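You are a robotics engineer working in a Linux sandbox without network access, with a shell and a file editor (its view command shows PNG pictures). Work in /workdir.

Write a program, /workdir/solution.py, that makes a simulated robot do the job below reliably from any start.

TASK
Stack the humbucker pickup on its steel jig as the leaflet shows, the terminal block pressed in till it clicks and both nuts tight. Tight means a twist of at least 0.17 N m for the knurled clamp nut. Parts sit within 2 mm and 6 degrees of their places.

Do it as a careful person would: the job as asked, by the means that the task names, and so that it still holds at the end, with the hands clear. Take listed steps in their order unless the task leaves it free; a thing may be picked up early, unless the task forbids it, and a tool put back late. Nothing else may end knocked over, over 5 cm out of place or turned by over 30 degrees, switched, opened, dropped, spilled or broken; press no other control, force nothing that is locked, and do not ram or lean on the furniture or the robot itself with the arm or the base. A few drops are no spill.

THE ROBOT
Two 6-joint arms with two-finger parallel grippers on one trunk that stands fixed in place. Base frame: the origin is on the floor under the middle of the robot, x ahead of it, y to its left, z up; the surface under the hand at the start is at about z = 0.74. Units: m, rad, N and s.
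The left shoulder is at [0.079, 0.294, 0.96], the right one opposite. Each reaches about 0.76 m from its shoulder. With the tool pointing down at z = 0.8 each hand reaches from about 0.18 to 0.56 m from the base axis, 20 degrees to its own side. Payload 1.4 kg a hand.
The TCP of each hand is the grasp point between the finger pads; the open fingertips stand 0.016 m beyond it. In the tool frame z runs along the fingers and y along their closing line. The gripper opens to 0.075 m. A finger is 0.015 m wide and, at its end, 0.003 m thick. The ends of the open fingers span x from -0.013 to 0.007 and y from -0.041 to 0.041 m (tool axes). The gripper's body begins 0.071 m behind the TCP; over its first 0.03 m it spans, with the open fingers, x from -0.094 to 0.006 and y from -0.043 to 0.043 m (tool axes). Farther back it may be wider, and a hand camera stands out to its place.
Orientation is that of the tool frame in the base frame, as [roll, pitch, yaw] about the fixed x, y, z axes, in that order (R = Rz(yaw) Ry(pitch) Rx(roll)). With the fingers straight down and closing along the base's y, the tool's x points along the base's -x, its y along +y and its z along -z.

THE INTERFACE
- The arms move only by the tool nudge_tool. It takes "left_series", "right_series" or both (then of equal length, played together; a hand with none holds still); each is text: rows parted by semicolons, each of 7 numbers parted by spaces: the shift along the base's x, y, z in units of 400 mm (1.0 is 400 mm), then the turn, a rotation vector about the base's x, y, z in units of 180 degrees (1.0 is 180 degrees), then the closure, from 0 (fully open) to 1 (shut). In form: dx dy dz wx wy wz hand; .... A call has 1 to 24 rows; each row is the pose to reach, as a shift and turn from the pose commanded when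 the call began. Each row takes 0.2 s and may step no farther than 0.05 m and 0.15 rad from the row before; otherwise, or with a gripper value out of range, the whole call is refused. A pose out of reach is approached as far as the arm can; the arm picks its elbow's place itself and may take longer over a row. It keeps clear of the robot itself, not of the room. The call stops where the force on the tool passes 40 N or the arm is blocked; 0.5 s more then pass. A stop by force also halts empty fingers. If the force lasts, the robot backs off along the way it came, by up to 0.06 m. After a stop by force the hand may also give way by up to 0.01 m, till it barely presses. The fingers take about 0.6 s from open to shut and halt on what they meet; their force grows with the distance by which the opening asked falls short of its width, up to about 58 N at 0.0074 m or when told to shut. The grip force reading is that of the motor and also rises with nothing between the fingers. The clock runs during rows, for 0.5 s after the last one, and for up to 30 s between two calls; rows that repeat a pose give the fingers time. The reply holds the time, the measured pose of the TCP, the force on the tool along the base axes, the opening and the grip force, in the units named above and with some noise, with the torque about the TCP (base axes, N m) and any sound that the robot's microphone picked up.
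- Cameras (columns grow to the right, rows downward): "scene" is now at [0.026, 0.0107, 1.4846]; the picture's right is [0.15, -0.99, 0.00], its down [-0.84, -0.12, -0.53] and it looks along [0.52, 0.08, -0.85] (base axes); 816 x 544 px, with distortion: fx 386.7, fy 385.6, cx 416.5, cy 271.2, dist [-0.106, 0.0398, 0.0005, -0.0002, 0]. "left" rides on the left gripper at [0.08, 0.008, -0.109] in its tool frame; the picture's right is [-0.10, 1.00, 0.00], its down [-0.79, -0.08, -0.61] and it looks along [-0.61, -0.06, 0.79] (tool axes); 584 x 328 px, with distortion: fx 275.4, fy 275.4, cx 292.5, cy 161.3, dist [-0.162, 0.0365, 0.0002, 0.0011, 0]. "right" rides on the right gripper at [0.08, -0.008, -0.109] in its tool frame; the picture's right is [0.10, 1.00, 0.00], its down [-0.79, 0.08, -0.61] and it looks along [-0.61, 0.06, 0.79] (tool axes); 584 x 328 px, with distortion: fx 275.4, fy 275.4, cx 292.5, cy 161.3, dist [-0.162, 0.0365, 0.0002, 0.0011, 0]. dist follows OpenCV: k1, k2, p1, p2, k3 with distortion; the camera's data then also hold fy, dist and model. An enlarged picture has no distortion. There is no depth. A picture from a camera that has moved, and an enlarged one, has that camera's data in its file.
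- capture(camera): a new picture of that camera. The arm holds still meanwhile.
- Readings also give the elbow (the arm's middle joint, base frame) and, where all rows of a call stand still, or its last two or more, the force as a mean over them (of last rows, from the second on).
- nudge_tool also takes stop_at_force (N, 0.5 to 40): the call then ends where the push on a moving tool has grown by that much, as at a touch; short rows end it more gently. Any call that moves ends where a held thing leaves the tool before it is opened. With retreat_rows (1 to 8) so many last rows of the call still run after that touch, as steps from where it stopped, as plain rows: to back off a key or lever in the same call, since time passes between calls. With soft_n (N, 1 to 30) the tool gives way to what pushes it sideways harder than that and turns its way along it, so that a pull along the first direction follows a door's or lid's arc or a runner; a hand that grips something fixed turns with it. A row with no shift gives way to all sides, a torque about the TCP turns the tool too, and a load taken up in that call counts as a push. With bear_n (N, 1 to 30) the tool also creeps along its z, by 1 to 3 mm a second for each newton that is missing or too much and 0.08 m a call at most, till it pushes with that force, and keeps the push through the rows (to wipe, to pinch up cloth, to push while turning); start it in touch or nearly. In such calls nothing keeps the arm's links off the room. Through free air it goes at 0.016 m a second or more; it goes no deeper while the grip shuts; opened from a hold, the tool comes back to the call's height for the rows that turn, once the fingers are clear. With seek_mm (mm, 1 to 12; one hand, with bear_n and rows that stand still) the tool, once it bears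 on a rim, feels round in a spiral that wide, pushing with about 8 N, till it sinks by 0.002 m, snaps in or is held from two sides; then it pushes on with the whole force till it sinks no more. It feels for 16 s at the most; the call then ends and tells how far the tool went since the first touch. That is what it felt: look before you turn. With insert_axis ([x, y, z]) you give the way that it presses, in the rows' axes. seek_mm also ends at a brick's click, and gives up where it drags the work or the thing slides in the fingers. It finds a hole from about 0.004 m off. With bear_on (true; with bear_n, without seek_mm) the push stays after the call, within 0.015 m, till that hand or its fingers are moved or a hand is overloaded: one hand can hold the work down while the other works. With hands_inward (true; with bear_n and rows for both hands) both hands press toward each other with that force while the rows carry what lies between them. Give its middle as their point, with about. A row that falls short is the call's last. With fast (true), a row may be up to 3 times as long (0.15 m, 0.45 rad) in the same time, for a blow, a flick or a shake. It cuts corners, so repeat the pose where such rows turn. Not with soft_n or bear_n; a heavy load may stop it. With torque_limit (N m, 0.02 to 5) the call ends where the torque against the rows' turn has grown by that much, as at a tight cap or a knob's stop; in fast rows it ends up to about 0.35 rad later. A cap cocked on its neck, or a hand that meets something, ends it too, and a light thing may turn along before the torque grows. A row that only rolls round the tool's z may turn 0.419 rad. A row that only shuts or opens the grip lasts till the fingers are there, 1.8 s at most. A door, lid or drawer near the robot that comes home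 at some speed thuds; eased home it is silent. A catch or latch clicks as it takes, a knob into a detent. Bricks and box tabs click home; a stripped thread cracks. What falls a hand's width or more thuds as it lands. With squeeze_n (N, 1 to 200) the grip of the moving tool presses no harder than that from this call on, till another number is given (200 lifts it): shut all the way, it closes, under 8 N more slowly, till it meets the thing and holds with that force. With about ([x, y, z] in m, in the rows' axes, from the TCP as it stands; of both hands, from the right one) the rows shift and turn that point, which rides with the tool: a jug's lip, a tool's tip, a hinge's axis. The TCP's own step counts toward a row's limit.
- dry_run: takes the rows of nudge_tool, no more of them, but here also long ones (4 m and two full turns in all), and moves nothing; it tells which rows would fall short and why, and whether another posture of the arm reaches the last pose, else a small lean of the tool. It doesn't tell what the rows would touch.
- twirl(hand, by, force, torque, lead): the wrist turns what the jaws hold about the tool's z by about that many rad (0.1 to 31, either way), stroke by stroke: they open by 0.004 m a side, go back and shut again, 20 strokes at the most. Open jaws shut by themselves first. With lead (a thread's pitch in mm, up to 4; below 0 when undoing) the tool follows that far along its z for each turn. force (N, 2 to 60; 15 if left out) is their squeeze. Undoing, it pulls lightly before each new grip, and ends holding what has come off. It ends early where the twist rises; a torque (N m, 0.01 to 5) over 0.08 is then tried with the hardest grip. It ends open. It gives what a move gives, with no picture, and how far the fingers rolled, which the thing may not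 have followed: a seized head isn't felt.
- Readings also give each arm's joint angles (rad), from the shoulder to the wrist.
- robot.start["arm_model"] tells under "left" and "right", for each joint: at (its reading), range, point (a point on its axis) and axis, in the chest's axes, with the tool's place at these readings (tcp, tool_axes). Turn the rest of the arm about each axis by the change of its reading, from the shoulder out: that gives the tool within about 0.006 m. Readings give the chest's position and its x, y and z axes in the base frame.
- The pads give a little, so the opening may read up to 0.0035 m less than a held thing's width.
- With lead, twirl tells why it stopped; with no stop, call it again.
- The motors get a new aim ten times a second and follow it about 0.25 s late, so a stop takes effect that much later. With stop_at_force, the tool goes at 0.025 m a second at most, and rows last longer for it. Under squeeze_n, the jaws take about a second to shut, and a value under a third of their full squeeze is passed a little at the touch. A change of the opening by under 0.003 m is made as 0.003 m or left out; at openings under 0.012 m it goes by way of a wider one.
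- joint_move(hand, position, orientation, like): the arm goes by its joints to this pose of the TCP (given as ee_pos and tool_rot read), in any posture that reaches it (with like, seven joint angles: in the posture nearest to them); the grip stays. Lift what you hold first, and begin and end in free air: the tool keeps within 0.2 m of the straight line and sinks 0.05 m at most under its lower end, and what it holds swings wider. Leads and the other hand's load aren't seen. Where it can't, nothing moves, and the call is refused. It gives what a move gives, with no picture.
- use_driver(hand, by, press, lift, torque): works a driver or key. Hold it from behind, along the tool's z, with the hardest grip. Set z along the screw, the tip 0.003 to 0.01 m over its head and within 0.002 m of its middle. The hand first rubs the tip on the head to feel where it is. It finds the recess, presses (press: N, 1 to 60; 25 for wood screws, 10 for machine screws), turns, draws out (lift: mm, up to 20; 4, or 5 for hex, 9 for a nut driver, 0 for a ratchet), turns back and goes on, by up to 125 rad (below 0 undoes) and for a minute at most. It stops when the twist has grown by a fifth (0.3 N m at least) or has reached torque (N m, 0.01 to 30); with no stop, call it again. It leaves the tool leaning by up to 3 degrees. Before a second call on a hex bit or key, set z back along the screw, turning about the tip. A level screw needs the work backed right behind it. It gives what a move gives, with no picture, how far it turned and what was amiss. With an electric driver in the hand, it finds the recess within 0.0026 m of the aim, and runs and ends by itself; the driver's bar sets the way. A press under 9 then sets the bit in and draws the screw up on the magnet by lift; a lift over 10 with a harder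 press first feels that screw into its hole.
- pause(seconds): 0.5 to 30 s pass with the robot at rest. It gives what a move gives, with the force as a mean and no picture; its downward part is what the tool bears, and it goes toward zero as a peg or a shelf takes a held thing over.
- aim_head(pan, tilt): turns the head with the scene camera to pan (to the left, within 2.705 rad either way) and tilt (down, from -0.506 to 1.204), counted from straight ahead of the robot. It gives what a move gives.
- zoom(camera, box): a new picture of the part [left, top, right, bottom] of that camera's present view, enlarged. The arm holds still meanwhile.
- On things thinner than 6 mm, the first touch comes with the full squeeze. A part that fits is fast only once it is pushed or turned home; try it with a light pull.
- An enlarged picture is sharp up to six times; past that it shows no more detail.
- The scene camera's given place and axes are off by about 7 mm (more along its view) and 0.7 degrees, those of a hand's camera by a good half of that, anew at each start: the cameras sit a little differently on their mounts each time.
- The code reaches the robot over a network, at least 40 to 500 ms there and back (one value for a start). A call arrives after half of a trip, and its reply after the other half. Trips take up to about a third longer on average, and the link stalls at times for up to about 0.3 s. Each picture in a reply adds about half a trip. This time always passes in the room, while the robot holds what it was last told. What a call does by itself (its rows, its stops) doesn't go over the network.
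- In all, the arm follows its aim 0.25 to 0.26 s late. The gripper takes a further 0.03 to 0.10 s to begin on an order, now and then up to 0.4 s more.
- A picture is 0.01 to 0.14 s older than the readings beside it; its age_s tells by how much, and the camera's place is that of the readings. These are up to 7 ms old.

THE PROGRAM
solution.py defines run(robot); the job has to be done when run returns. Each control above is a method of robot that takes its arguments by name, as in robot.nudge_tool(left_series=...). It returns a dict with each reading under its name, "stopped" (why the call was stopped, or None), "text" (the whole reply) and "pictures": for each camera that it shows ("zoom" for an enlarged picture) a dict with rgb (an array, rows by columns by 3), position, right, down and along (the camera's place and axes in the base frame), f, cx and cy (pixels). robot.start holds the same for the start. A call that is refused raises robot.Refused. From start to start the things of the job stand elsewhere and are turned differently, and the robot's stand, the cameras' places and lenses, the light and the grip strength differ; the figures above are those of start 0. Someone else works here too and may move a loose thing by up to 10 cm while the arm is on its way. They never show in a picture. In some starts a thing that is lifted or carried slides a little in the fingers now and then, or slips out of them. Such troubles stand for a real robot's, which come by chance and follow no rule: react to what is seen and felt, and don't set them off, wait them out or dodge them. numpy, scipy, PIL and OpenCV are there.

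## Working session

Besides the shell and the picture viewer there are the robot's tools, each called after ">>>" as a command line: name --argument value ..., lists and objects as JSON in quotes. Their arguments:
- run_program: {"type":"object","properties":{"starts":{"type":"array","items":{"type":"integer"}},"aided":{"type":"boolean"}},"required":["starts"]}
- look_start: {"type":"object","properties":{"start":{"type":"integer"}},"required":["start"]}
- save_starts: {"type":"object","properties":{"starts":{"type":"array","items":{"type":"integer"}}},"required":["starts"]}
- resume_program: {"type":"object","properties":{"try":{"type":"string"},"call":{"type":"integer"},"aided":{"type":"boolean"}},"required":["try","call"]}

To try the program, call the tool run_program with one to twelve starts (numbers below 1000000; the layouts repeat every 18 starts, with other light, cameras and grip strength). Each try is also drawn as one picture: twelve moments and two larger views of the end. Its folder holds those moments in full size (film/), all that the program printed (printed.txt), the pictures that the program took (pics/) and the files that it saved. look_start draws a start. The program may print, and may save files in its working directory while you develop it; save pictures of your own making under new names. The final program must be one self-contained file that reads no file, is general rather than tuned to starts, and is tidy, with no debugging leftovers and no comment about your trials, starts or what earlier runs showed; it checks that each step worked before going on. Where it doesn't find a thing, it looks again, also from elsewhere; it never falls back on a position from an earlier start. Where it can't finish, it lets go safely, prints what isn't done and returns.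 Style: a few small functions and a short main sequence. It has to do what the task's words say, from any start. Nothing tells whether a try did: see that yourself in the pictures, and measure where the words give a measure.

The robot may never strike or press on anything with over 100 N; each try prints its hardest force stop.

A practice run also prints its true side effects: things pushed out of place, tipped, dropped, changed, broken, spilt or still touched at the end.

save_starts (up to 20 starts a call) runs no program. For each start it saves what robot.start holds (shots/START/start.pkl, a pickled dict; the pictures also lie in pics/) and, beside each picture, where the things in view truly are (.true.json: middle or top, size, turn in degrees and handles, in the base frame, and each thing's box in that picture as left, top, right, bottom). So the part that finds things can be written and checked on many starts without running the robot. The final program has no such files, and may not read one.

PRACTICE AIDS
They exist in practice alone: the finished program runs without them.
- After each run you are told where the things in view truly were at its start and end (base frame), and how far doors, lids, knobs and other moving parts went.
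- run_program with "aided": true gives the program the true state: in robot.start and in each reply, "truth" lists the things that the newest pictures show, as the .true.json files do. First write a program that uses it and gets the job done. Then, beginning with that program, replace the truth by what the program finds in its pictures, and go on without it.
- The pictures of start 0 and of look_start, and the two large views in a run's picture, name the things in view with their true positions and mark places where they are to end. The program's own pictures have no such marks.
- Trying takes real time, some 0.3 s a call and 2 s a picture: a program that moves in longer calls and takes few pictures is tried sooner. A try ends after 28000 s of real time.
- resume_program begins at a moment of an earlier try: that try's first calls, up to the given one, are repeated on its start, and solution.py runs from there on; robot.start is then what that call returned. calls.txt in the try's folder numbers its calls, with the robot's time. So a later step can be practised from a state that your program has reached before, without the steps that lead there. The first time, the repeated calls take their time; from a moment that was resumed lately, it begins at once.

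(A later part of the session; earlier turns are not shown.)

```bash
cd /workdir; ls -la dev; wc -l dev/p*.py
```

```text
total 6356
drwxr-xr-x 3 agent agent    4096 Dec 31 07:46 .
drwxr-xr-x 7 agent agent    4096 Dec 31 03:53 ..
-rw-r--r-- 1 agent agent     354 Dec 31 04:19 build.py
-rw-r--r-- 1 agent agent 6309644 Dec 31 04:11 close.pkl
-rw-r--r-- 1 agent agent    6682 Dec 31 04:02 d007.pkl
-rw-r--r-- 1 agent agent    1263 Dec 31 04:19 dbg.py
-rw-r--r-- 1 agent agent    1849 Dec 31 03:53 exp_base.py
-rw-r--r-- 1 agent agent    1404 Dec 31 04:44 lib.py
-rw-r--r-- 1 agent agent    4768 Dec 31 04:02 meas.py
-rw-r--r-- 1 agent agent    2810 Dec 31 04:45 meas10.py
-rw-r--r-- 1 agent agent    1914 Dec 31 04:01 meas2.py
-rw-r--r-- 1 agent agent     979 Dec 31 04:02 meas3.py
-rw-r--r-- 1 agent agent    2275 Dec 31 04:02 meas4.py
-rw-r--r-- 1 agent agent     705 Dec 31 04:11 meas5.py
-rw-r--r-- 1 agent agent    2609 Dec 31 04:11 meas6.py
-rw-r--r-- 1 agent agent     404 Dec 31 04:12 meas7.py
-rw-r--r-- 1 agent agent    1814 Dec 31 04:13 meas8.py
-rw-r--r-- 1 agent agent     868 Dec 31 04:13 meas9.py
-rw-r--r-- 1 agent agent    4932 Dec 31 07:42 p1_geom.py
-rw-r--r-- 1 agent agent    3264 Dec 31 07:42 p2_parts.py
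-rw-r--r-- 1 agent agent    7094 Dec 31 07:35 p3_vision.py
-rw-r--r-- 1 agent agent    9736 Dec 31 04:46 p4_arm.py
-rw-r--r-- 1 agent agent    9264 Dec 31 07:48 p5_plan.py
-rw-r--r-- 1 agent agent   14350 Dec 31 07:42 p6_find.py
-rw-r--r-- 1 agent agent    2550 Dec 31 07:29 p7_hand.py
-rw-r--r-- 1 agent agent    1172 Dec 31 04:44 show.py
-rw-r--r-- 1 agent agent    1493 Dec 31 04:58 t_bias.py
-rw-r--r-- 1 agent agent    2302 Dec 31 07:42 t_find.py
-rw-r--r-- 1 agent agent    2073 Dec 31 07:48 t_plan.py
-rw-r--r-- 1 agent agent    1570 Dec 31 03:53 util.py
-rw-r--r-- 1 agent agent    3129 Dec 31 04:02 w0.pkl
-rw-r--r-- 1 agent agent    3670 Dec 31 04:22 w0b.pkl
-rw-r--r-- 1 agent agent    3670 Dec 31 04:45 w0c.pkl
drwxr-xr-x 2 agent agent    4096 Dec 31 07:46 worlds
-rw-r--r-- 1 agent agent    2785 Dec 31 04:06 x1.py
-rw-r--r-- 1 agent agent    1973 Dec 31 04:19 x2.py
-rw-r--r-- 1 agent agent    1218 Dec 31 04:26 x3.py
-rw-r--r-- 1 agent agent    2602 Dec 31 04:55 x4.py
  143 dev/p1_geom.py
   57 dev/p2_parts.py
  140 dev/p3_vision.py
  193 dev/p4_arm.py
  158 dev/p5_plan.py
  248 dev/p6_find.py
   53 dev/p7_hand.py
  992 total
```

```bash
cd /workdir/dev; cat p1_geom.py p2_parts.py
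```

```text
"""Stacks the humbucker pickup on its jig. Lengths are in mm, angles in rad, poses are 4 x 4 matrices."""
import cv2
import numpy as np
from scipy.spatial import ConvexHull
from scipy.spatial.transform import Rotation

DEG = np.pi / 180
X, Y, Z = np.eye(3)


class Trouble(Exception):
    """A step went wrong."""


# ---------------------------------------------------------------- geometry

def pose(at=(0, 0, 0), turn=(0, 0, 0)):
    """The pose at a point, turned by a rotation vector."""
    T = np.eye(4)
    T[:3, :3] = cv2.Rodrigues(np.array(turn, float))[0]
    T[:3, 3] = at
    return T


def frame(at, x, y, z):
    T = np.eye(4)
    T[:3] = np.column_stack([x, y, z, at])
    return T


def inv(T):
    return np.linalg.inv(T)


def apply(T, points):
    return np.asarray(points, float) @ T[:3, :3].T + T[:3, 3]


def turn_of(T):
    return Rotation.from_matrix(T[:3, :3]).as_rotvec()


def about(point, turn):
    return pose(point, turn) @ pose(-np.asarray(point, float))


def norm(v):
    return np.linalg.norm(v, axis=-1)


def unit(v):
    return v / np.maximum(norm(v), 1e-9)[..., None]


def ring(r, z, x=0, y=0, n=32):
    a = np.arange(n) * 2 * np.pi / n
    return np.column_stack([x + r * np.cos(a), y + r * np.sin(a), np.full(n, z)])


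def rod(r, z0, z1, x=0, y=0, n=32):
    return np.vstack([ring(r, z0, x, y, n), ring(r, z1, x, y, n)])


def slab(length, width, z0, z1, x=0, y=0, corner=0):
    return np.vstack([rod(corner, z0, z1, x + i * (length / 2 - corner), y + j * (width / 2 - corner), 16 if corner else 1)
                      for i in (-1, 1) for j in (-1, 1)])


def hole(r, z, x=0, y=0, facing=1):
    """A rim on a face that looks up (or down), as its corners and the face's normal."""
    return ring(r, z, x, y, 24), facing * Z


class Shape:
    """Convex solids and rims, with points along all their edges."""

    def __init__(self, solids, rims=(), step=1.5):
        self.solids, self.rims, self.planes, edges = solids, rims, [], []
        for corners in solids:
            hull = ConvexHull(corners)
            self.planes.append(np.unique(hull.equations.round(5), axis=0))
            normals = hull.equations[:, :3]
            for i, others in enumerate(hull.neighbors):
                for k, j in enumerate(others):
                    if i < j and normals[i] @ normals[j] < 0.9999:
                        edges.append((*corners[np.delete(hull.simplices[i], k)], normals[i], normals[j]))
        for corners, normal in rims:
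            edges += [(a, b, normal, normal) for a, b in zip(corners, np.roll(corners, 1, 0))]
        rows = []
        for a, b, n1, n2 in edges:
            n = max(1, round(norm(b - a) / step))
            rows += [(a + (b - a) * (i + 0.5) / n, unit(b - a), n1, n2, [norm(b - a) / n] * 3) for i in range(n)]
        self.points, self.tangents, self.n1, self.n2, lengths = np.array(rows).transpose(1, 0, 2)
        self.lengths = lengths[:, 0]
        bend = (self.n1 * self.n2).sum(1)
        self.smooth = (bend > 0.85) & (bend < 0.9999)
        self.corners = np.vstack(solids)
        self.middle = (self.corners.min(0) + self.corners.max(0)) / 2
        self.radius = norm(self.corners - self.middle).max()

    def facing(self, eye):
        """Which edge points face an eye: creases, rims and the outline of round sides."""
        a, b = (((eye - self.points) * n).sum(1) > 0 for n in (self.n1, self.n2))
        return (a | b) & ~(self.smooth & a & b)

    def hides(self, points, eye, margin=-0.2):
        """Which points lie behind the solids, these being grown by the margin."""
        rays = eye - points
        t = np.clip(((self.middle - points) * rays).sum(1) / (rays * rays).sum(1), 0, 1)
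        near = np.flatnonzero(norm(points + t[:, None] * rays - self.middle) < self.radius + 3)
        hidden = np.zeros(len(points), bool)
        for planes in self.planes if len(near) else ():
            height = points[near] @ planes[:, :3].T + planes[:, 3] - margin
            rate = rays[near] @ planes[:, :3].T + 1e-9
            enter = np.where(rate < 0, -height / rate, 0).max(1).clip(0)
            leave = np.where(rate > 0, -height / rate, 1).min(1)
            hidden[near] |= leave > enter
        return hidden

    def distance(self, points):
        """How far points lie outside the solids, at least."""
        return np.min([(points @ p[:, :3].T + p[:, 3]).max(-1) for p in self.planes], axis=0)


class Body:
    def __init__(self, kind, T, shape=None, colour=""):
        self.kind, self.T, self.shape, self.colour = kind, T, shape or SHAPES[kind], colour

    @property
    def corners(self):
        return apply(self.T, self.shape.corners)

    @property
    def middle(self):
        return apply(self.T, self.shape.middle)

    @property
    def top(self):
        return np.r_[self.middle[:2], self.corners[:, 2].max()]

    def at(self, T):
        return Body(self.kind, T, self.shape, self.colour)


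# ---------------------------------------------------------------- the things of the job

TWO, FOUR = (-1, 1), (-1.5, -0.5, 0.5, 1.5)
FLAT, SIDE, END = (0, 0, 0), (90, 0, 0), (0, 90, 0)     # how a thing may lie, as turns in degrees
TABLE, MAT = 740.0, 751.0
POST, PIN, ROW, PITCH, SOCKET = 66, 42, 13, 19, -40     # where the posts, pins, coils, poles and the socket are


def chamfered(r, z0, z1, x=0, y=0, edge=1.0, n=32):
    return np.vstack([ring(r - edge, z0, x, y, n), rod(r, z0 + edge, z1 - edge, x, y, n), ring(r - edge, z1, x, y, n)])


def through(r, z0, z1, x=0, y=0):
    return [hole(r, z1, x, y), hole(r, z0, x, y, -1)]


def finger(side):
    levels = [[(x, side * y, z) for x in (far, near) for y in (0, thick)]
              for z, far, near, thick in ((16, -5, 5.5, 2.2), (15, -5.5, 6, 2.9), (-10, -28, 6, 7.15), (-66, -78, 6, 28))]
    return Shape([np.vstack(levels[:3]), np.vstack(levels[2:])], step=1)


SHAPES = {
    "board": Shape([slab(637.4, 248.8, -11, -1), slab(631.4, 242.8, -1, 0)], step=3),
    "mat": Shape([slab(631.4, 242.8, -0.1, 0)], step=3),
    "tray": Shape([slab(162, 81, 0, 6)], [hole(5.5, 6, i * 42, j * 22.5) for i in FOUR for j in TWO]),
    "holder": Shape([slab(30, 30, 0, 8)], [hole(7, 8)]),
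    "riser": Shape([slab(140, 50, 0, 9)]),
    "jig": Shape([slab(179.4, 99.4, 0, 11.8)] + [np.vstack([rod(2.5, 11, 47.3, i * POST, n=16), ring(1.4, 49.3, i * POST, n=16)]) for i in TWO]),
    "plate": Shape([slab(154, 58, 0, 2), slab(28, 19, 0, 2, 0, -38.5), slab(18, 10.5, 2, 6.5, 0, SOCKET)]
                   + [chamfered(1.75, 1, 15.5, i * PIN, j * ROW, 0.8, 16) for i in TWO for j in TWO],
                   [hole(3.25, 2, i * POST) for i in TWO] + [(slab(12, 4.2, 6.5, 6.5, 0, SOCKET)[[0, 2, 6, 4]], Z)]),
    "block": Shape([slab(16.6, 10, 0, 14)] + [slab(2, 2, -4.5, 0, i * 4.5) for i in (-1, 0, 1)],
                   [hole(1.8, 14, i * 5) for i in (-1, 0, 1)], step=1),
    "coil": Shape([slab(96, 24, z, z + 1.5, corner=5.5) for z in (0, 14.5)] + [slab(93, 21, 1.5, 14.5, corner=4.5)],
                  sum([through(5.1, 0, 16, i * PITCH) for i in FOUR] + [through(2.35, 0, 16, i * PIN) for i in TWO], [])),
    "pole": Shape([chamfered(4.7, 0, 23, edge=1.2)], step=1),
    "cover": Shape([slab(104, 58, 0, 19.2), slab(152, 20, 0, 2.5)],
                   [hole(5.8, 19.2, i * PITCH, j * ROW) for i in FOUR for j in TWO] + [hole(3.35, 2.5, i * POST) for i in TWO]),
    "sleeve": Shape([rod(7, 0, 20)], through(2.9, 0, 20), step=1),
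    "nut": Shape([rod(12.4, 2.3, 11.7), rod(5, 0, 2.3)], through(2.75, 0, 11.7)),
}
FINGERS = {side: finger(side) for side in TWO}


def fingers(T, opening):
    return [Body("finger", T @ pose([0, side * opening / 2, 0]), FINGERS[side]) for side in TWO]



# The leaflet's steps: kind, colour, and the place in the jig's axes with the plate's tab towards -y.
STEPS = [("plate", "", (0, 0, 11.8)), ("block", "", (0, SOCKET, 18.3)),
         ("coil", "cream", (0, -ROW, 13.8)), ("coil", "black", (0, ROW, 13.8)),
         *[("pole", metal, (i * PITCH, j * ROW, 13.8)) for metal, j in (("brass", -1), ("steel", 1)) for i in FOUR],
         ("cover", "", (0, 0, 13.8)),
         *[(kind, "", (i * POST, 0, z)) for kind, z in (("sleeve", 16.3), ("nut", 36.3)) for i in TWO]]
```

```bash
cd /workdir/dev; cat p3_vision.py p4_arm.py
```

```text
# ---------------------------------------------------------------- fitting shapes to pictures

class View:
    """An enlarged picture, its camera's pose and its colour gradients."""

    def __init__(self, picture, T):
        self.T, self.rgb, self.f = T, picture["rgb"], picture["f"]
        self.centre = np.array([picture["cx"], picture["cy"]])
        self.size = np.array(self.rgb.shape[1::-1])
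        self.tone = cv2.GaussianBlur(np.log(self.rgb.astype(np.float32) + 25), (0, 0), 1.0)
        self.gx = cv2.Sobel(self.tone, -1, 1, 0, scale=1 / 8)
        self.gy = cv2.Sobel(self.tone, -1, 0, 1, scale=1 / 8)
        self.grain = max(0.002, float(np.percentile(norm(self.gx[::4, ::4]), 35)))

    @property
    def eye(self):
        return self.T[:3, 3]

    def project(self, points):
        c = (points - self.eye) @ self.T[:3, :3]
        return c[..., :2] / np.maximum(c[..., 2:], 1) * self.f + self.centre

    def ray(self, pixels):
        flat = (np.asarray(pixels) - self.centre) / self.f
        return np.concatenate([flat, np.ones_like(flat[..., :1])], -1) @ self.T[:3, :3].T

    def on_level(self, pixels, z):
        ray = self.ray(pixels)
        return self.eye + ray * ((z - self.eye[2]) / ray[..., 2:])

    def shows(self, pixels, border=3):
        return ((pixels > border) & (pixels < self.size - 1 - border)).all(-1)

    def sample(self, image, pixels):
        flat = pixels.astype(np.float32).reshape(len(pixels), -1, 2)
        return cv2.remap(image, flat, None, cv2.INTER_LINEAR).reshape(*pixels.shape[:-1], -1)

    def contrast(self, pixels, normals):
        """How strongly an edge with these normals shows at these pixels."""
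        gx, gy = self.sample(self.gx, pixels), self.sample(self.gy, pixels)
        nx, ny = normals[..., :1], normals[..., 1:]
        return (norm(gx * nx + gy * ny) - 0.8 * norm(gx * ny - gy * nx)).clip(0)

    def belief(self, contrast, faint=0.008):
        return contrast ** 2 / (contrast ** 2 + (3 * self.grain) ** 2 + faint ** 2)


def camera_pose(picture):
    T = frame(1000 * np.array(picture["position"]), picture["right"], picture["down"], picture["along"])
    return pose(T[:3, 3], turn_of(T))


def outline(view, bodies, others=(), most=700):
    """The bodies' edge points that the view should show, with their pixels and normals in the picture."""
    points, tangents, lengths = [], [], []
    for body in bodies:
        seen = body.shape.facing(apply(inv(body.T), view.eye))
        points.append(apply(body.T, body.shape.points[seen]))
        tangents.append(body.shape.tangents[seen] @ body.T[:3, :3].T)
        lengths.append(body.shape.lengths[seen])
    points, tangents, lengths = np.vstack(points), np.vstack(tangents), np.concatenate(lengths)
    pixels = view.project(points)
    along = view.project(points + tangents) - pixels
    spans = np.cumsum(norm(along) * lengths * view.shows(pixels))
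    keep = np.flatnonzero(np.diff(spans // max(2.5, spans[-1] / most), prepend=0))
    for body in [*bodies, *others]:
        to_body = inv(body.T)
        margin = 0.4 if body.kind == "finger" and body not in bodies else -0.2
        keep = keep[~body.shape.hides(apply(to_body, points[keep]), apply(to_body, view.eye), margin)]
    return points[keep], pixels[keep], unit(along[keep])[:, ::-1] * [1, -1]


def support(view, pixels, normals, faint=0.008):
    """For each edge point, how well the picture bears it out, from 0 to 1."""
    if not len(pixels):
        return np.zeros(0)
    line = pixels[:, None] + np.arange(-3, 4)[:, None] * normals[:, None]
    contrast = view.contrast(line, normals[:, None])
    top = contrast[:, 2:5].max(1)
    return view.belief(top, faint) * (top >= 0.9 * contrast.max(1))


def best_shift(view, pixels, normals, reach):
    """The shift in the picture, within the reach, that lays the edge points best on edges."""
    few = slice(None, None, max(1, len(pixels) // 160))
    shift = np.zeros(2)
    for span, step in ((reach, max(2, reach / 14)), (max(2, reach / 14), max(1, reach / 42))):
        side = np.arange(-span, span + 0.01, step)
        shifts = shift + np.stack(np.meshgrid(side, side), -1).reshape(-1, 2)
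        score = view.belief(view.contrast(pixels[few, None] + shifts, normals[few, None])).mean(0)
        shift = shifts[np.argmax(score * (1 - 0.12 * (norm(shifts) / reach) ** 2))]
    return shift


def edge_offsets(view, pixels, normals, reach):
    """Along each normal, the edges that the picture has: their offsets and how much each is to be believed."""
    steps = np.arange(-reach - 1, reach + 2.0)
    c = view.contrast(pixels[:, None] + steps[:, None] * normals[:, None], normals[:, None])
    a, b, c = c[:, :-2], c[:, 1:-1], c[:, 2:]
    offsets = steps[1:-1] + np.clip(0.5 * (a - c) / (a - 2 * b + c - 1e-9), -0.5, 0.5)
    return offsets, ((b > a) & (b >= c)) * view.belief(b) * (b / (b.max(1, keepdims=True) + 1e-9)) ** 0.5


def fit(views, bodies, others, pivot, spread, search=0, reaches=(9, 5, 3)):
    """Moves the bodies as one till their edges meet those in the views.

    The spread tells how far they may be off along and about the pivot's axes, the search how many mm sideways
    they are first looked for. Returns the motion and the share of the edges that were found."""
    spread, change, share = np.array(spread, float), np.zeros(6), 0.0
    for turn, reach in enumerate(reaches):
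        moved = pivot @ pose(change[:3], change[3:])
        now = [b.at(moved @ inv(pivot) @ b.T) for b in bodies]
        rows = []
        for view in views:
            points, pixels, normals = outline(view, now, others)
            if len(points) < 8:
                continue
            nudges = [moved @ pose(d[:3], d[3:]) @ inv(moved) for d in np.eye(6) * 1e-3]
            slopes = np.stack([((view.project(apply(n, points)) - pixels) * normals).sum(1) for n in nudges], 1) * 1e3
            shift = np.zeros(2)
            if search and turn == 0:
                shift = best_shift(view, pixels, normals, search * view.f / np.median(norm(points - view.eye)))
            offsets, beliefs = edge_offsets(view, pixels + shift, normals, reach)
            rows.append((slopes, offsets + (normals @ shift)[:, None], beliefs, normals @ shift))
        if not rows:
            return np.eye(4), 0.0
        slopes, offsets, beliefs, guess = (np.concatenate(part) for part in zip(*rows))
        index = np.arange(len(slopes))
        for width in np.geomspace(0.7 * reach, 0.3 * reach, 4):
            weights = beliefs * np.exp(-0.5 * ((offsets - guess[:, None]) / width) ** 2)
            pick = weights.argmax(1)
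            weighted = slopes.T * weights[index, pick] / (width ** 2 * max(1, len(slopes) / 150))
            step = np.linalg.solve(weighted @ slopes + np.diag(spread ** -2.0),
                                   weighted @ offsets[index, pick] - change / spread ** 2)
            guess = slopes @ step
        change += step
        share = float(((beliefs > 0.3) & (np.abs(offsets - guess[:, None]) < 1.5)).any(1).mean())
    return pivot @ pose(change[:3], change[3:]) @ inv(pivot), share


# ---------------------------------------------------------------- the arms

UPPER, FORE, WRIST, TOOL, ELBOW_SET = 264.0, 252.3, 74.1, np.array([44.5, 0, 166.0]), 0.24
LOW = np.array([-2.0, -1.53, ELBOW_SET, -1.535, -1.535, -2.06])
HIGH = np.array([2.0, 2.05, 3.05, 1.535, 1.535, 2.06])
STIFFNESS = np.array([80, 80, 80, 40, 15, 15])
OPEN, SAFE = 75.0, 820.0


def joints(base, T):
    """Joint angles for tool poses (any leading axes), and how far they stay from their limits."""
    R = T[..., :3, :3]
    wrist = T[..., :3, 3] - R @ TOOL - base
    swing = np.arctan2(wrist[..., 1], wrist[..., 0])
    c, s = np.cos(swing)[..., None], np.sin(swing)[..., None]
    out, across = c * R[..., 0, :] + s * R[..., 1, :], c * R[..., 1, :] - s * R[..., 0, :]
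    pitch = np.arctan2(out[..., 2], R[..., 2, 2]) % (2 * np.pi)
    r, z = norm(wrist[..., :2]) - 20 - WRIST * np.sin(pitch), wrist[..., 2] - WRIST * np.cos(pitch)
    stretch = (r * r + z * z - UPPER ** 2 - FORE ** 2) / (2 * UPPER * FORE)
    bend = np.arccos(stretch.clip(-1, 1))
    shoulder = np.arctan2(r, z) - np.arctan2(FORE * np.sin(bend), UPPER + FORE * np.cos(bend))
    q = np.stack([swing, shoulder, bend + ELBOW_SET, pitch - shoulder - bend - ELBOW_SET,
                  -np.arcsin(across[..., 2].clip(-1, 1)), np.arctan2(across[..., 0], across[..., 1])], -1)
    return q, np.minimum(q - LOW, HIGH - q).min(-1) - (stretch - 1).clip(0)


def tool_pose(base, q):
    T = pose(base, q[0] * Z) @ pose(20 * X, q[1] * Y) @ pose(UPPER * Z, (q[2] - ELBOW_SET) * Y)
    return T @ pose(FORE * Z, (q[3] + ELBOW_SET) * Y) @ pose(WRIST * Z, q[4] * X) @ pose(turn=q[5] * Z) @ pose(TOOL)


def offset(a, b):
    """The shift and the turn, in the base's axes, that lead from one pose to another."""
    return np.r_[b[:3, 3] - a[:3, 3], turn_of(b @ inv(a))]


def shifted(T, by):
    by = np.r_[by, np.zeros(6 - len(by))]
    return pose(by[:3]) @ about(T[:3, 3], by[3:]) @ T


class Camera:
    def __init__(self, robot, name):
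        self.robot, self.name = robot, name
        self.calibrate(robot.start["pictures"][name])

    def calibrate(self, picture):
        self.size = np.array(picture["rgb"].shape[1::-1])
        self.lens = np.array([[picture["f"], 0, picture["cx"]], [0, picture.get("fy", picture["f"]), picture["cy"]], [0, 0, 1]])
        self.dist = np.array(picture.get("dist", np.zeros(5)), float)

    def zoom(self, T, points):
        """A picture, as much enlarged as still shows these points, of the camera at pose T."""
        seen = apply(inv(T), points)
        seen[:, 2] = np.maximum(seen[:, 2], norm(seen[:, :2]) / 1.6)
        pixels = cv2.projectPoints(seen, np.zeros(3), np.zeros(3), self.lens, self.dist)[0][:, 0].clip(0, self.size)
        half = self.size / 2 * np.clip((np.ptp(pixels, axis=0) / self.size).max(), 1 / 6, 1)
        middle = np.clip((pixels.min(0) + pixels.max(0)) / 2, half, self.size - half)
        box = np.r_[middle - half, middle + half].round().astype(int).tolist()
        return View(self.robot.zoom(camera=self.name, box=box)["pictures"]["zoom"], T)



def eased(length):
    """Shares of a way that is so many full rows long, slow at both ends."""
    n = int(np.ceil(1.6 * length)) + 1
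    return (1 - np.cos(np.pi * np.arange(1, n + 1) / n)) / 2


def rows_for(step, mm=45):
    return max(norm(step[:3]) / mm, norm(step[3:]) / 0.135)


def glide(a, b, mm=45):
    step = offset(a, b)
    return [shifted(a, step * share) for share in eased(rows_for(step, mm))]


class Arm:
    """An arm with its hand and camera. Its poses are true ones: the readings, set right by what the camera has seen."""

    def __init__(self, robot, side):
        self.robot, self.side, self.camera = robot, side, Camera(robot, side)
        points = 1000 * (np.array(robot.start["arm_model"][side]["point"]) + robot.start["chest position"])
        self.base = np.r_[points[0, :2], points[1, 2]]
        self.note(robot.start)
        self.mount = inv(self.read) @ camera_pose(robot.start["pictures"][side])
        self.aim, self.asked = self.read, OPEN
        self.error, self.sag = np.zeros(6), np.zeros(6)     # from the reading to the truth, from the aim to the reading
        self.errors, self.held = [], None

    def note(self, reply):
        self.reply = reply
        self.read = pose(1000 * np.array(reply[self.side + "_ee_pos"]))
        self.read[:3, :3] = Rotation.from_euler("xyz", reply[self.side + "_tool_rot"]).as_matrix()
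        self.opening = 1000 * reply[self.side + "_gripper_width"]

    @property
    def tool(self):
        return shifted(self.read, self.error)

    def margin(self, T):
        return joints(self.base, T)[1]

    def aim_for(self, T):
        return shifted(T, -self.error - self.sag)

    def play(self, aims, **options):
        """Sends the hand through these aims; tells whether it got to the end."""
        for first in range(0, len(aims), 24):
            rows = [[*offset(self.aim, aim) / np.repeat([400, np.pi], 3), 1 - self.asked / OPEN] for aim in aims[first:first + 24]]
            series = ";".join(" ".join(f"{value:.6f}" for value in row) for row in rows)
            self.note(self.robot.nudge_tool(**{self.side + "_series": series}, **options))
            if self.reply["stopped"] or "bear_n" in options:
                self.aim = shifted(self.read, -self.sag)
                return not self.reply["stopped"]
            self.aim = aims[first:first + 24][-1]
        return True

    def shaken(self, aim, rows=10, size=0.012):
        """Aims that shake the joints out of their friction, less and less, round this aim."""
        q = joints(self.base, aim)[0]
        back = inv(tool_pose(self.base, q)) @ aim
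        return [tool_pose(self.base, q + (-1) ** i * a * np.array([0.5, 1.7, -1.3, 1.1, -0.9, 1])) @ back
                for i, a in enumerate(np.r_[np.linspace(size, size / 4, rows - 1), 0])]

    def go(self, T, before=(), mm=30):
        """Goes straight to a pose, after the aims before, and comes to rest there free of friction."""
        aim = self.aim_for(T)
        if self.play([*before, *glide(before[-1] if before else self.aim, aim, mm), *self.shaken(aim)]):
            self.sag += 0.5 * (offset(self.aim, self.read) - self.sag)

    def pressing(self, T, depth):
        """The aim that presses straight down at pose T, as hard as the soft joints do when so many mm short."""
        aim = self.aim_for(T)
        q = joints(self.base, aim)[0]
        rates = np.array([offset(tool_pose(self.base, q), tool_pose(self.base, q + d)) for d in np.eye(6) * 1e-3])
        give = (rates[:, 2] / STIFFNESS) @ rates
        return shifted(aim, -depth * give / give[2])

    def grip(self, opening, **options):
        self.asked = float(np.clip(opening, 0, OPEN))
        self.play([self.aim], **options)

    def own(self):
        """The fingers and what they hold, as bodies."""
        return fingers(self.tool, self.opening) + ([self.held.at(self.tool @ self.held.T)] if self.held else [])

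    def above(self, T):
        """The pose over T at which the hand and its load pass over everything."""
        points = np.vstack([Ground.hand[:, :3]] + ([apply(self.held.T, self.held.shape.corners)] if self.held else []))
        return pose(max(0, SAFE - apply(T, points)[:, 2].min()) * Z) @ T

    def travel(self, T):
        """Goes up, across by the joints, and down to a pose."""
        up = self.aim_for(self.above(self.tool))
        if self.errors:
            weights = np.array([(rows_for(offset(at, T)) + 0.3 + 0.02 * age) ** -3 for age, (at, _) in enumerate(self.errors[::-1])])
            self.error = weights[::-1] @ [error for _, error in self.errors] / weights.sum()
        a, b = joints(self.base, np.array([up, self.aim_for(self.above(T))]))[0]
        way = [tool_pose(self.base, a + (b - a) * share) for share in np.linspace(0, 1, 11)]
        length = 10 * max(rows_for(offset(p, q), 42) for p, q in zip(way, way[1:]))
        across = [self.above(tool_pose(self.base, a + (b - a) * share)) for share in eased(length)]
        self.go(T, glide(self.aim, up, 30) + across)

    def calibrate(self):
        """Finds the camera's true place on the hand from how it sees the fingers."""
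        for opening in (OPEN, 35):
            self.grip(opening)
            view = self.camera.zoom(self.mount, [[6, side * (opening / 2 + 12), z] for side in TWO for z in (26, -20)])
            spread, search = ([3, 3, 3], 9) if opening == OPEN else ([0.15, 0.15, 0.15], 0)
            motion, _ = fit([view], fingers(np.eye(4), self.opening), [], np.eye(4), spread + [0.002] * 3, search, (9, 5, 3, 3))
            self.mount = inv(motion) @ self.mount

    def look(self, points, scene, sure=False):
        """A picture round these points, with the hand's true pose found from the known bodies in it."""
        view = self.camera.zoom(self.tool @ self.mount, points)
        tool, own = self.tool, self.own()
        spread, search = ([0.7] * 3 + [0.004] * 3, 0) if sure else ([3] * 3 + [0.015] * 3, 6)
        motion, share = fit([view], scene, own, tool, spread, search)
        for roll in range(-6, 7, 2) if share < 0.5 or not self.errors else ():
            start = about(tool[:3, 3], roll * DEG * view.T[:3, 2])
            for search in (25, 3):
                step, found = fit([view], [b.at(start @ b.T) for b in scene], own, tool, [6] * 3 + [0.05] * 3, search, (9, 6, 4, 3))
                start = step @ start
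            if found > share + 0.03:
                motion, share = start, found
        if share > 0.35:
            self.error = offset(self.read, inv(motion) @ tool)
            self.errors.append((self.tool, self.error))
        view.T, view.share = self.tool @ self.mount, share
        return view
```

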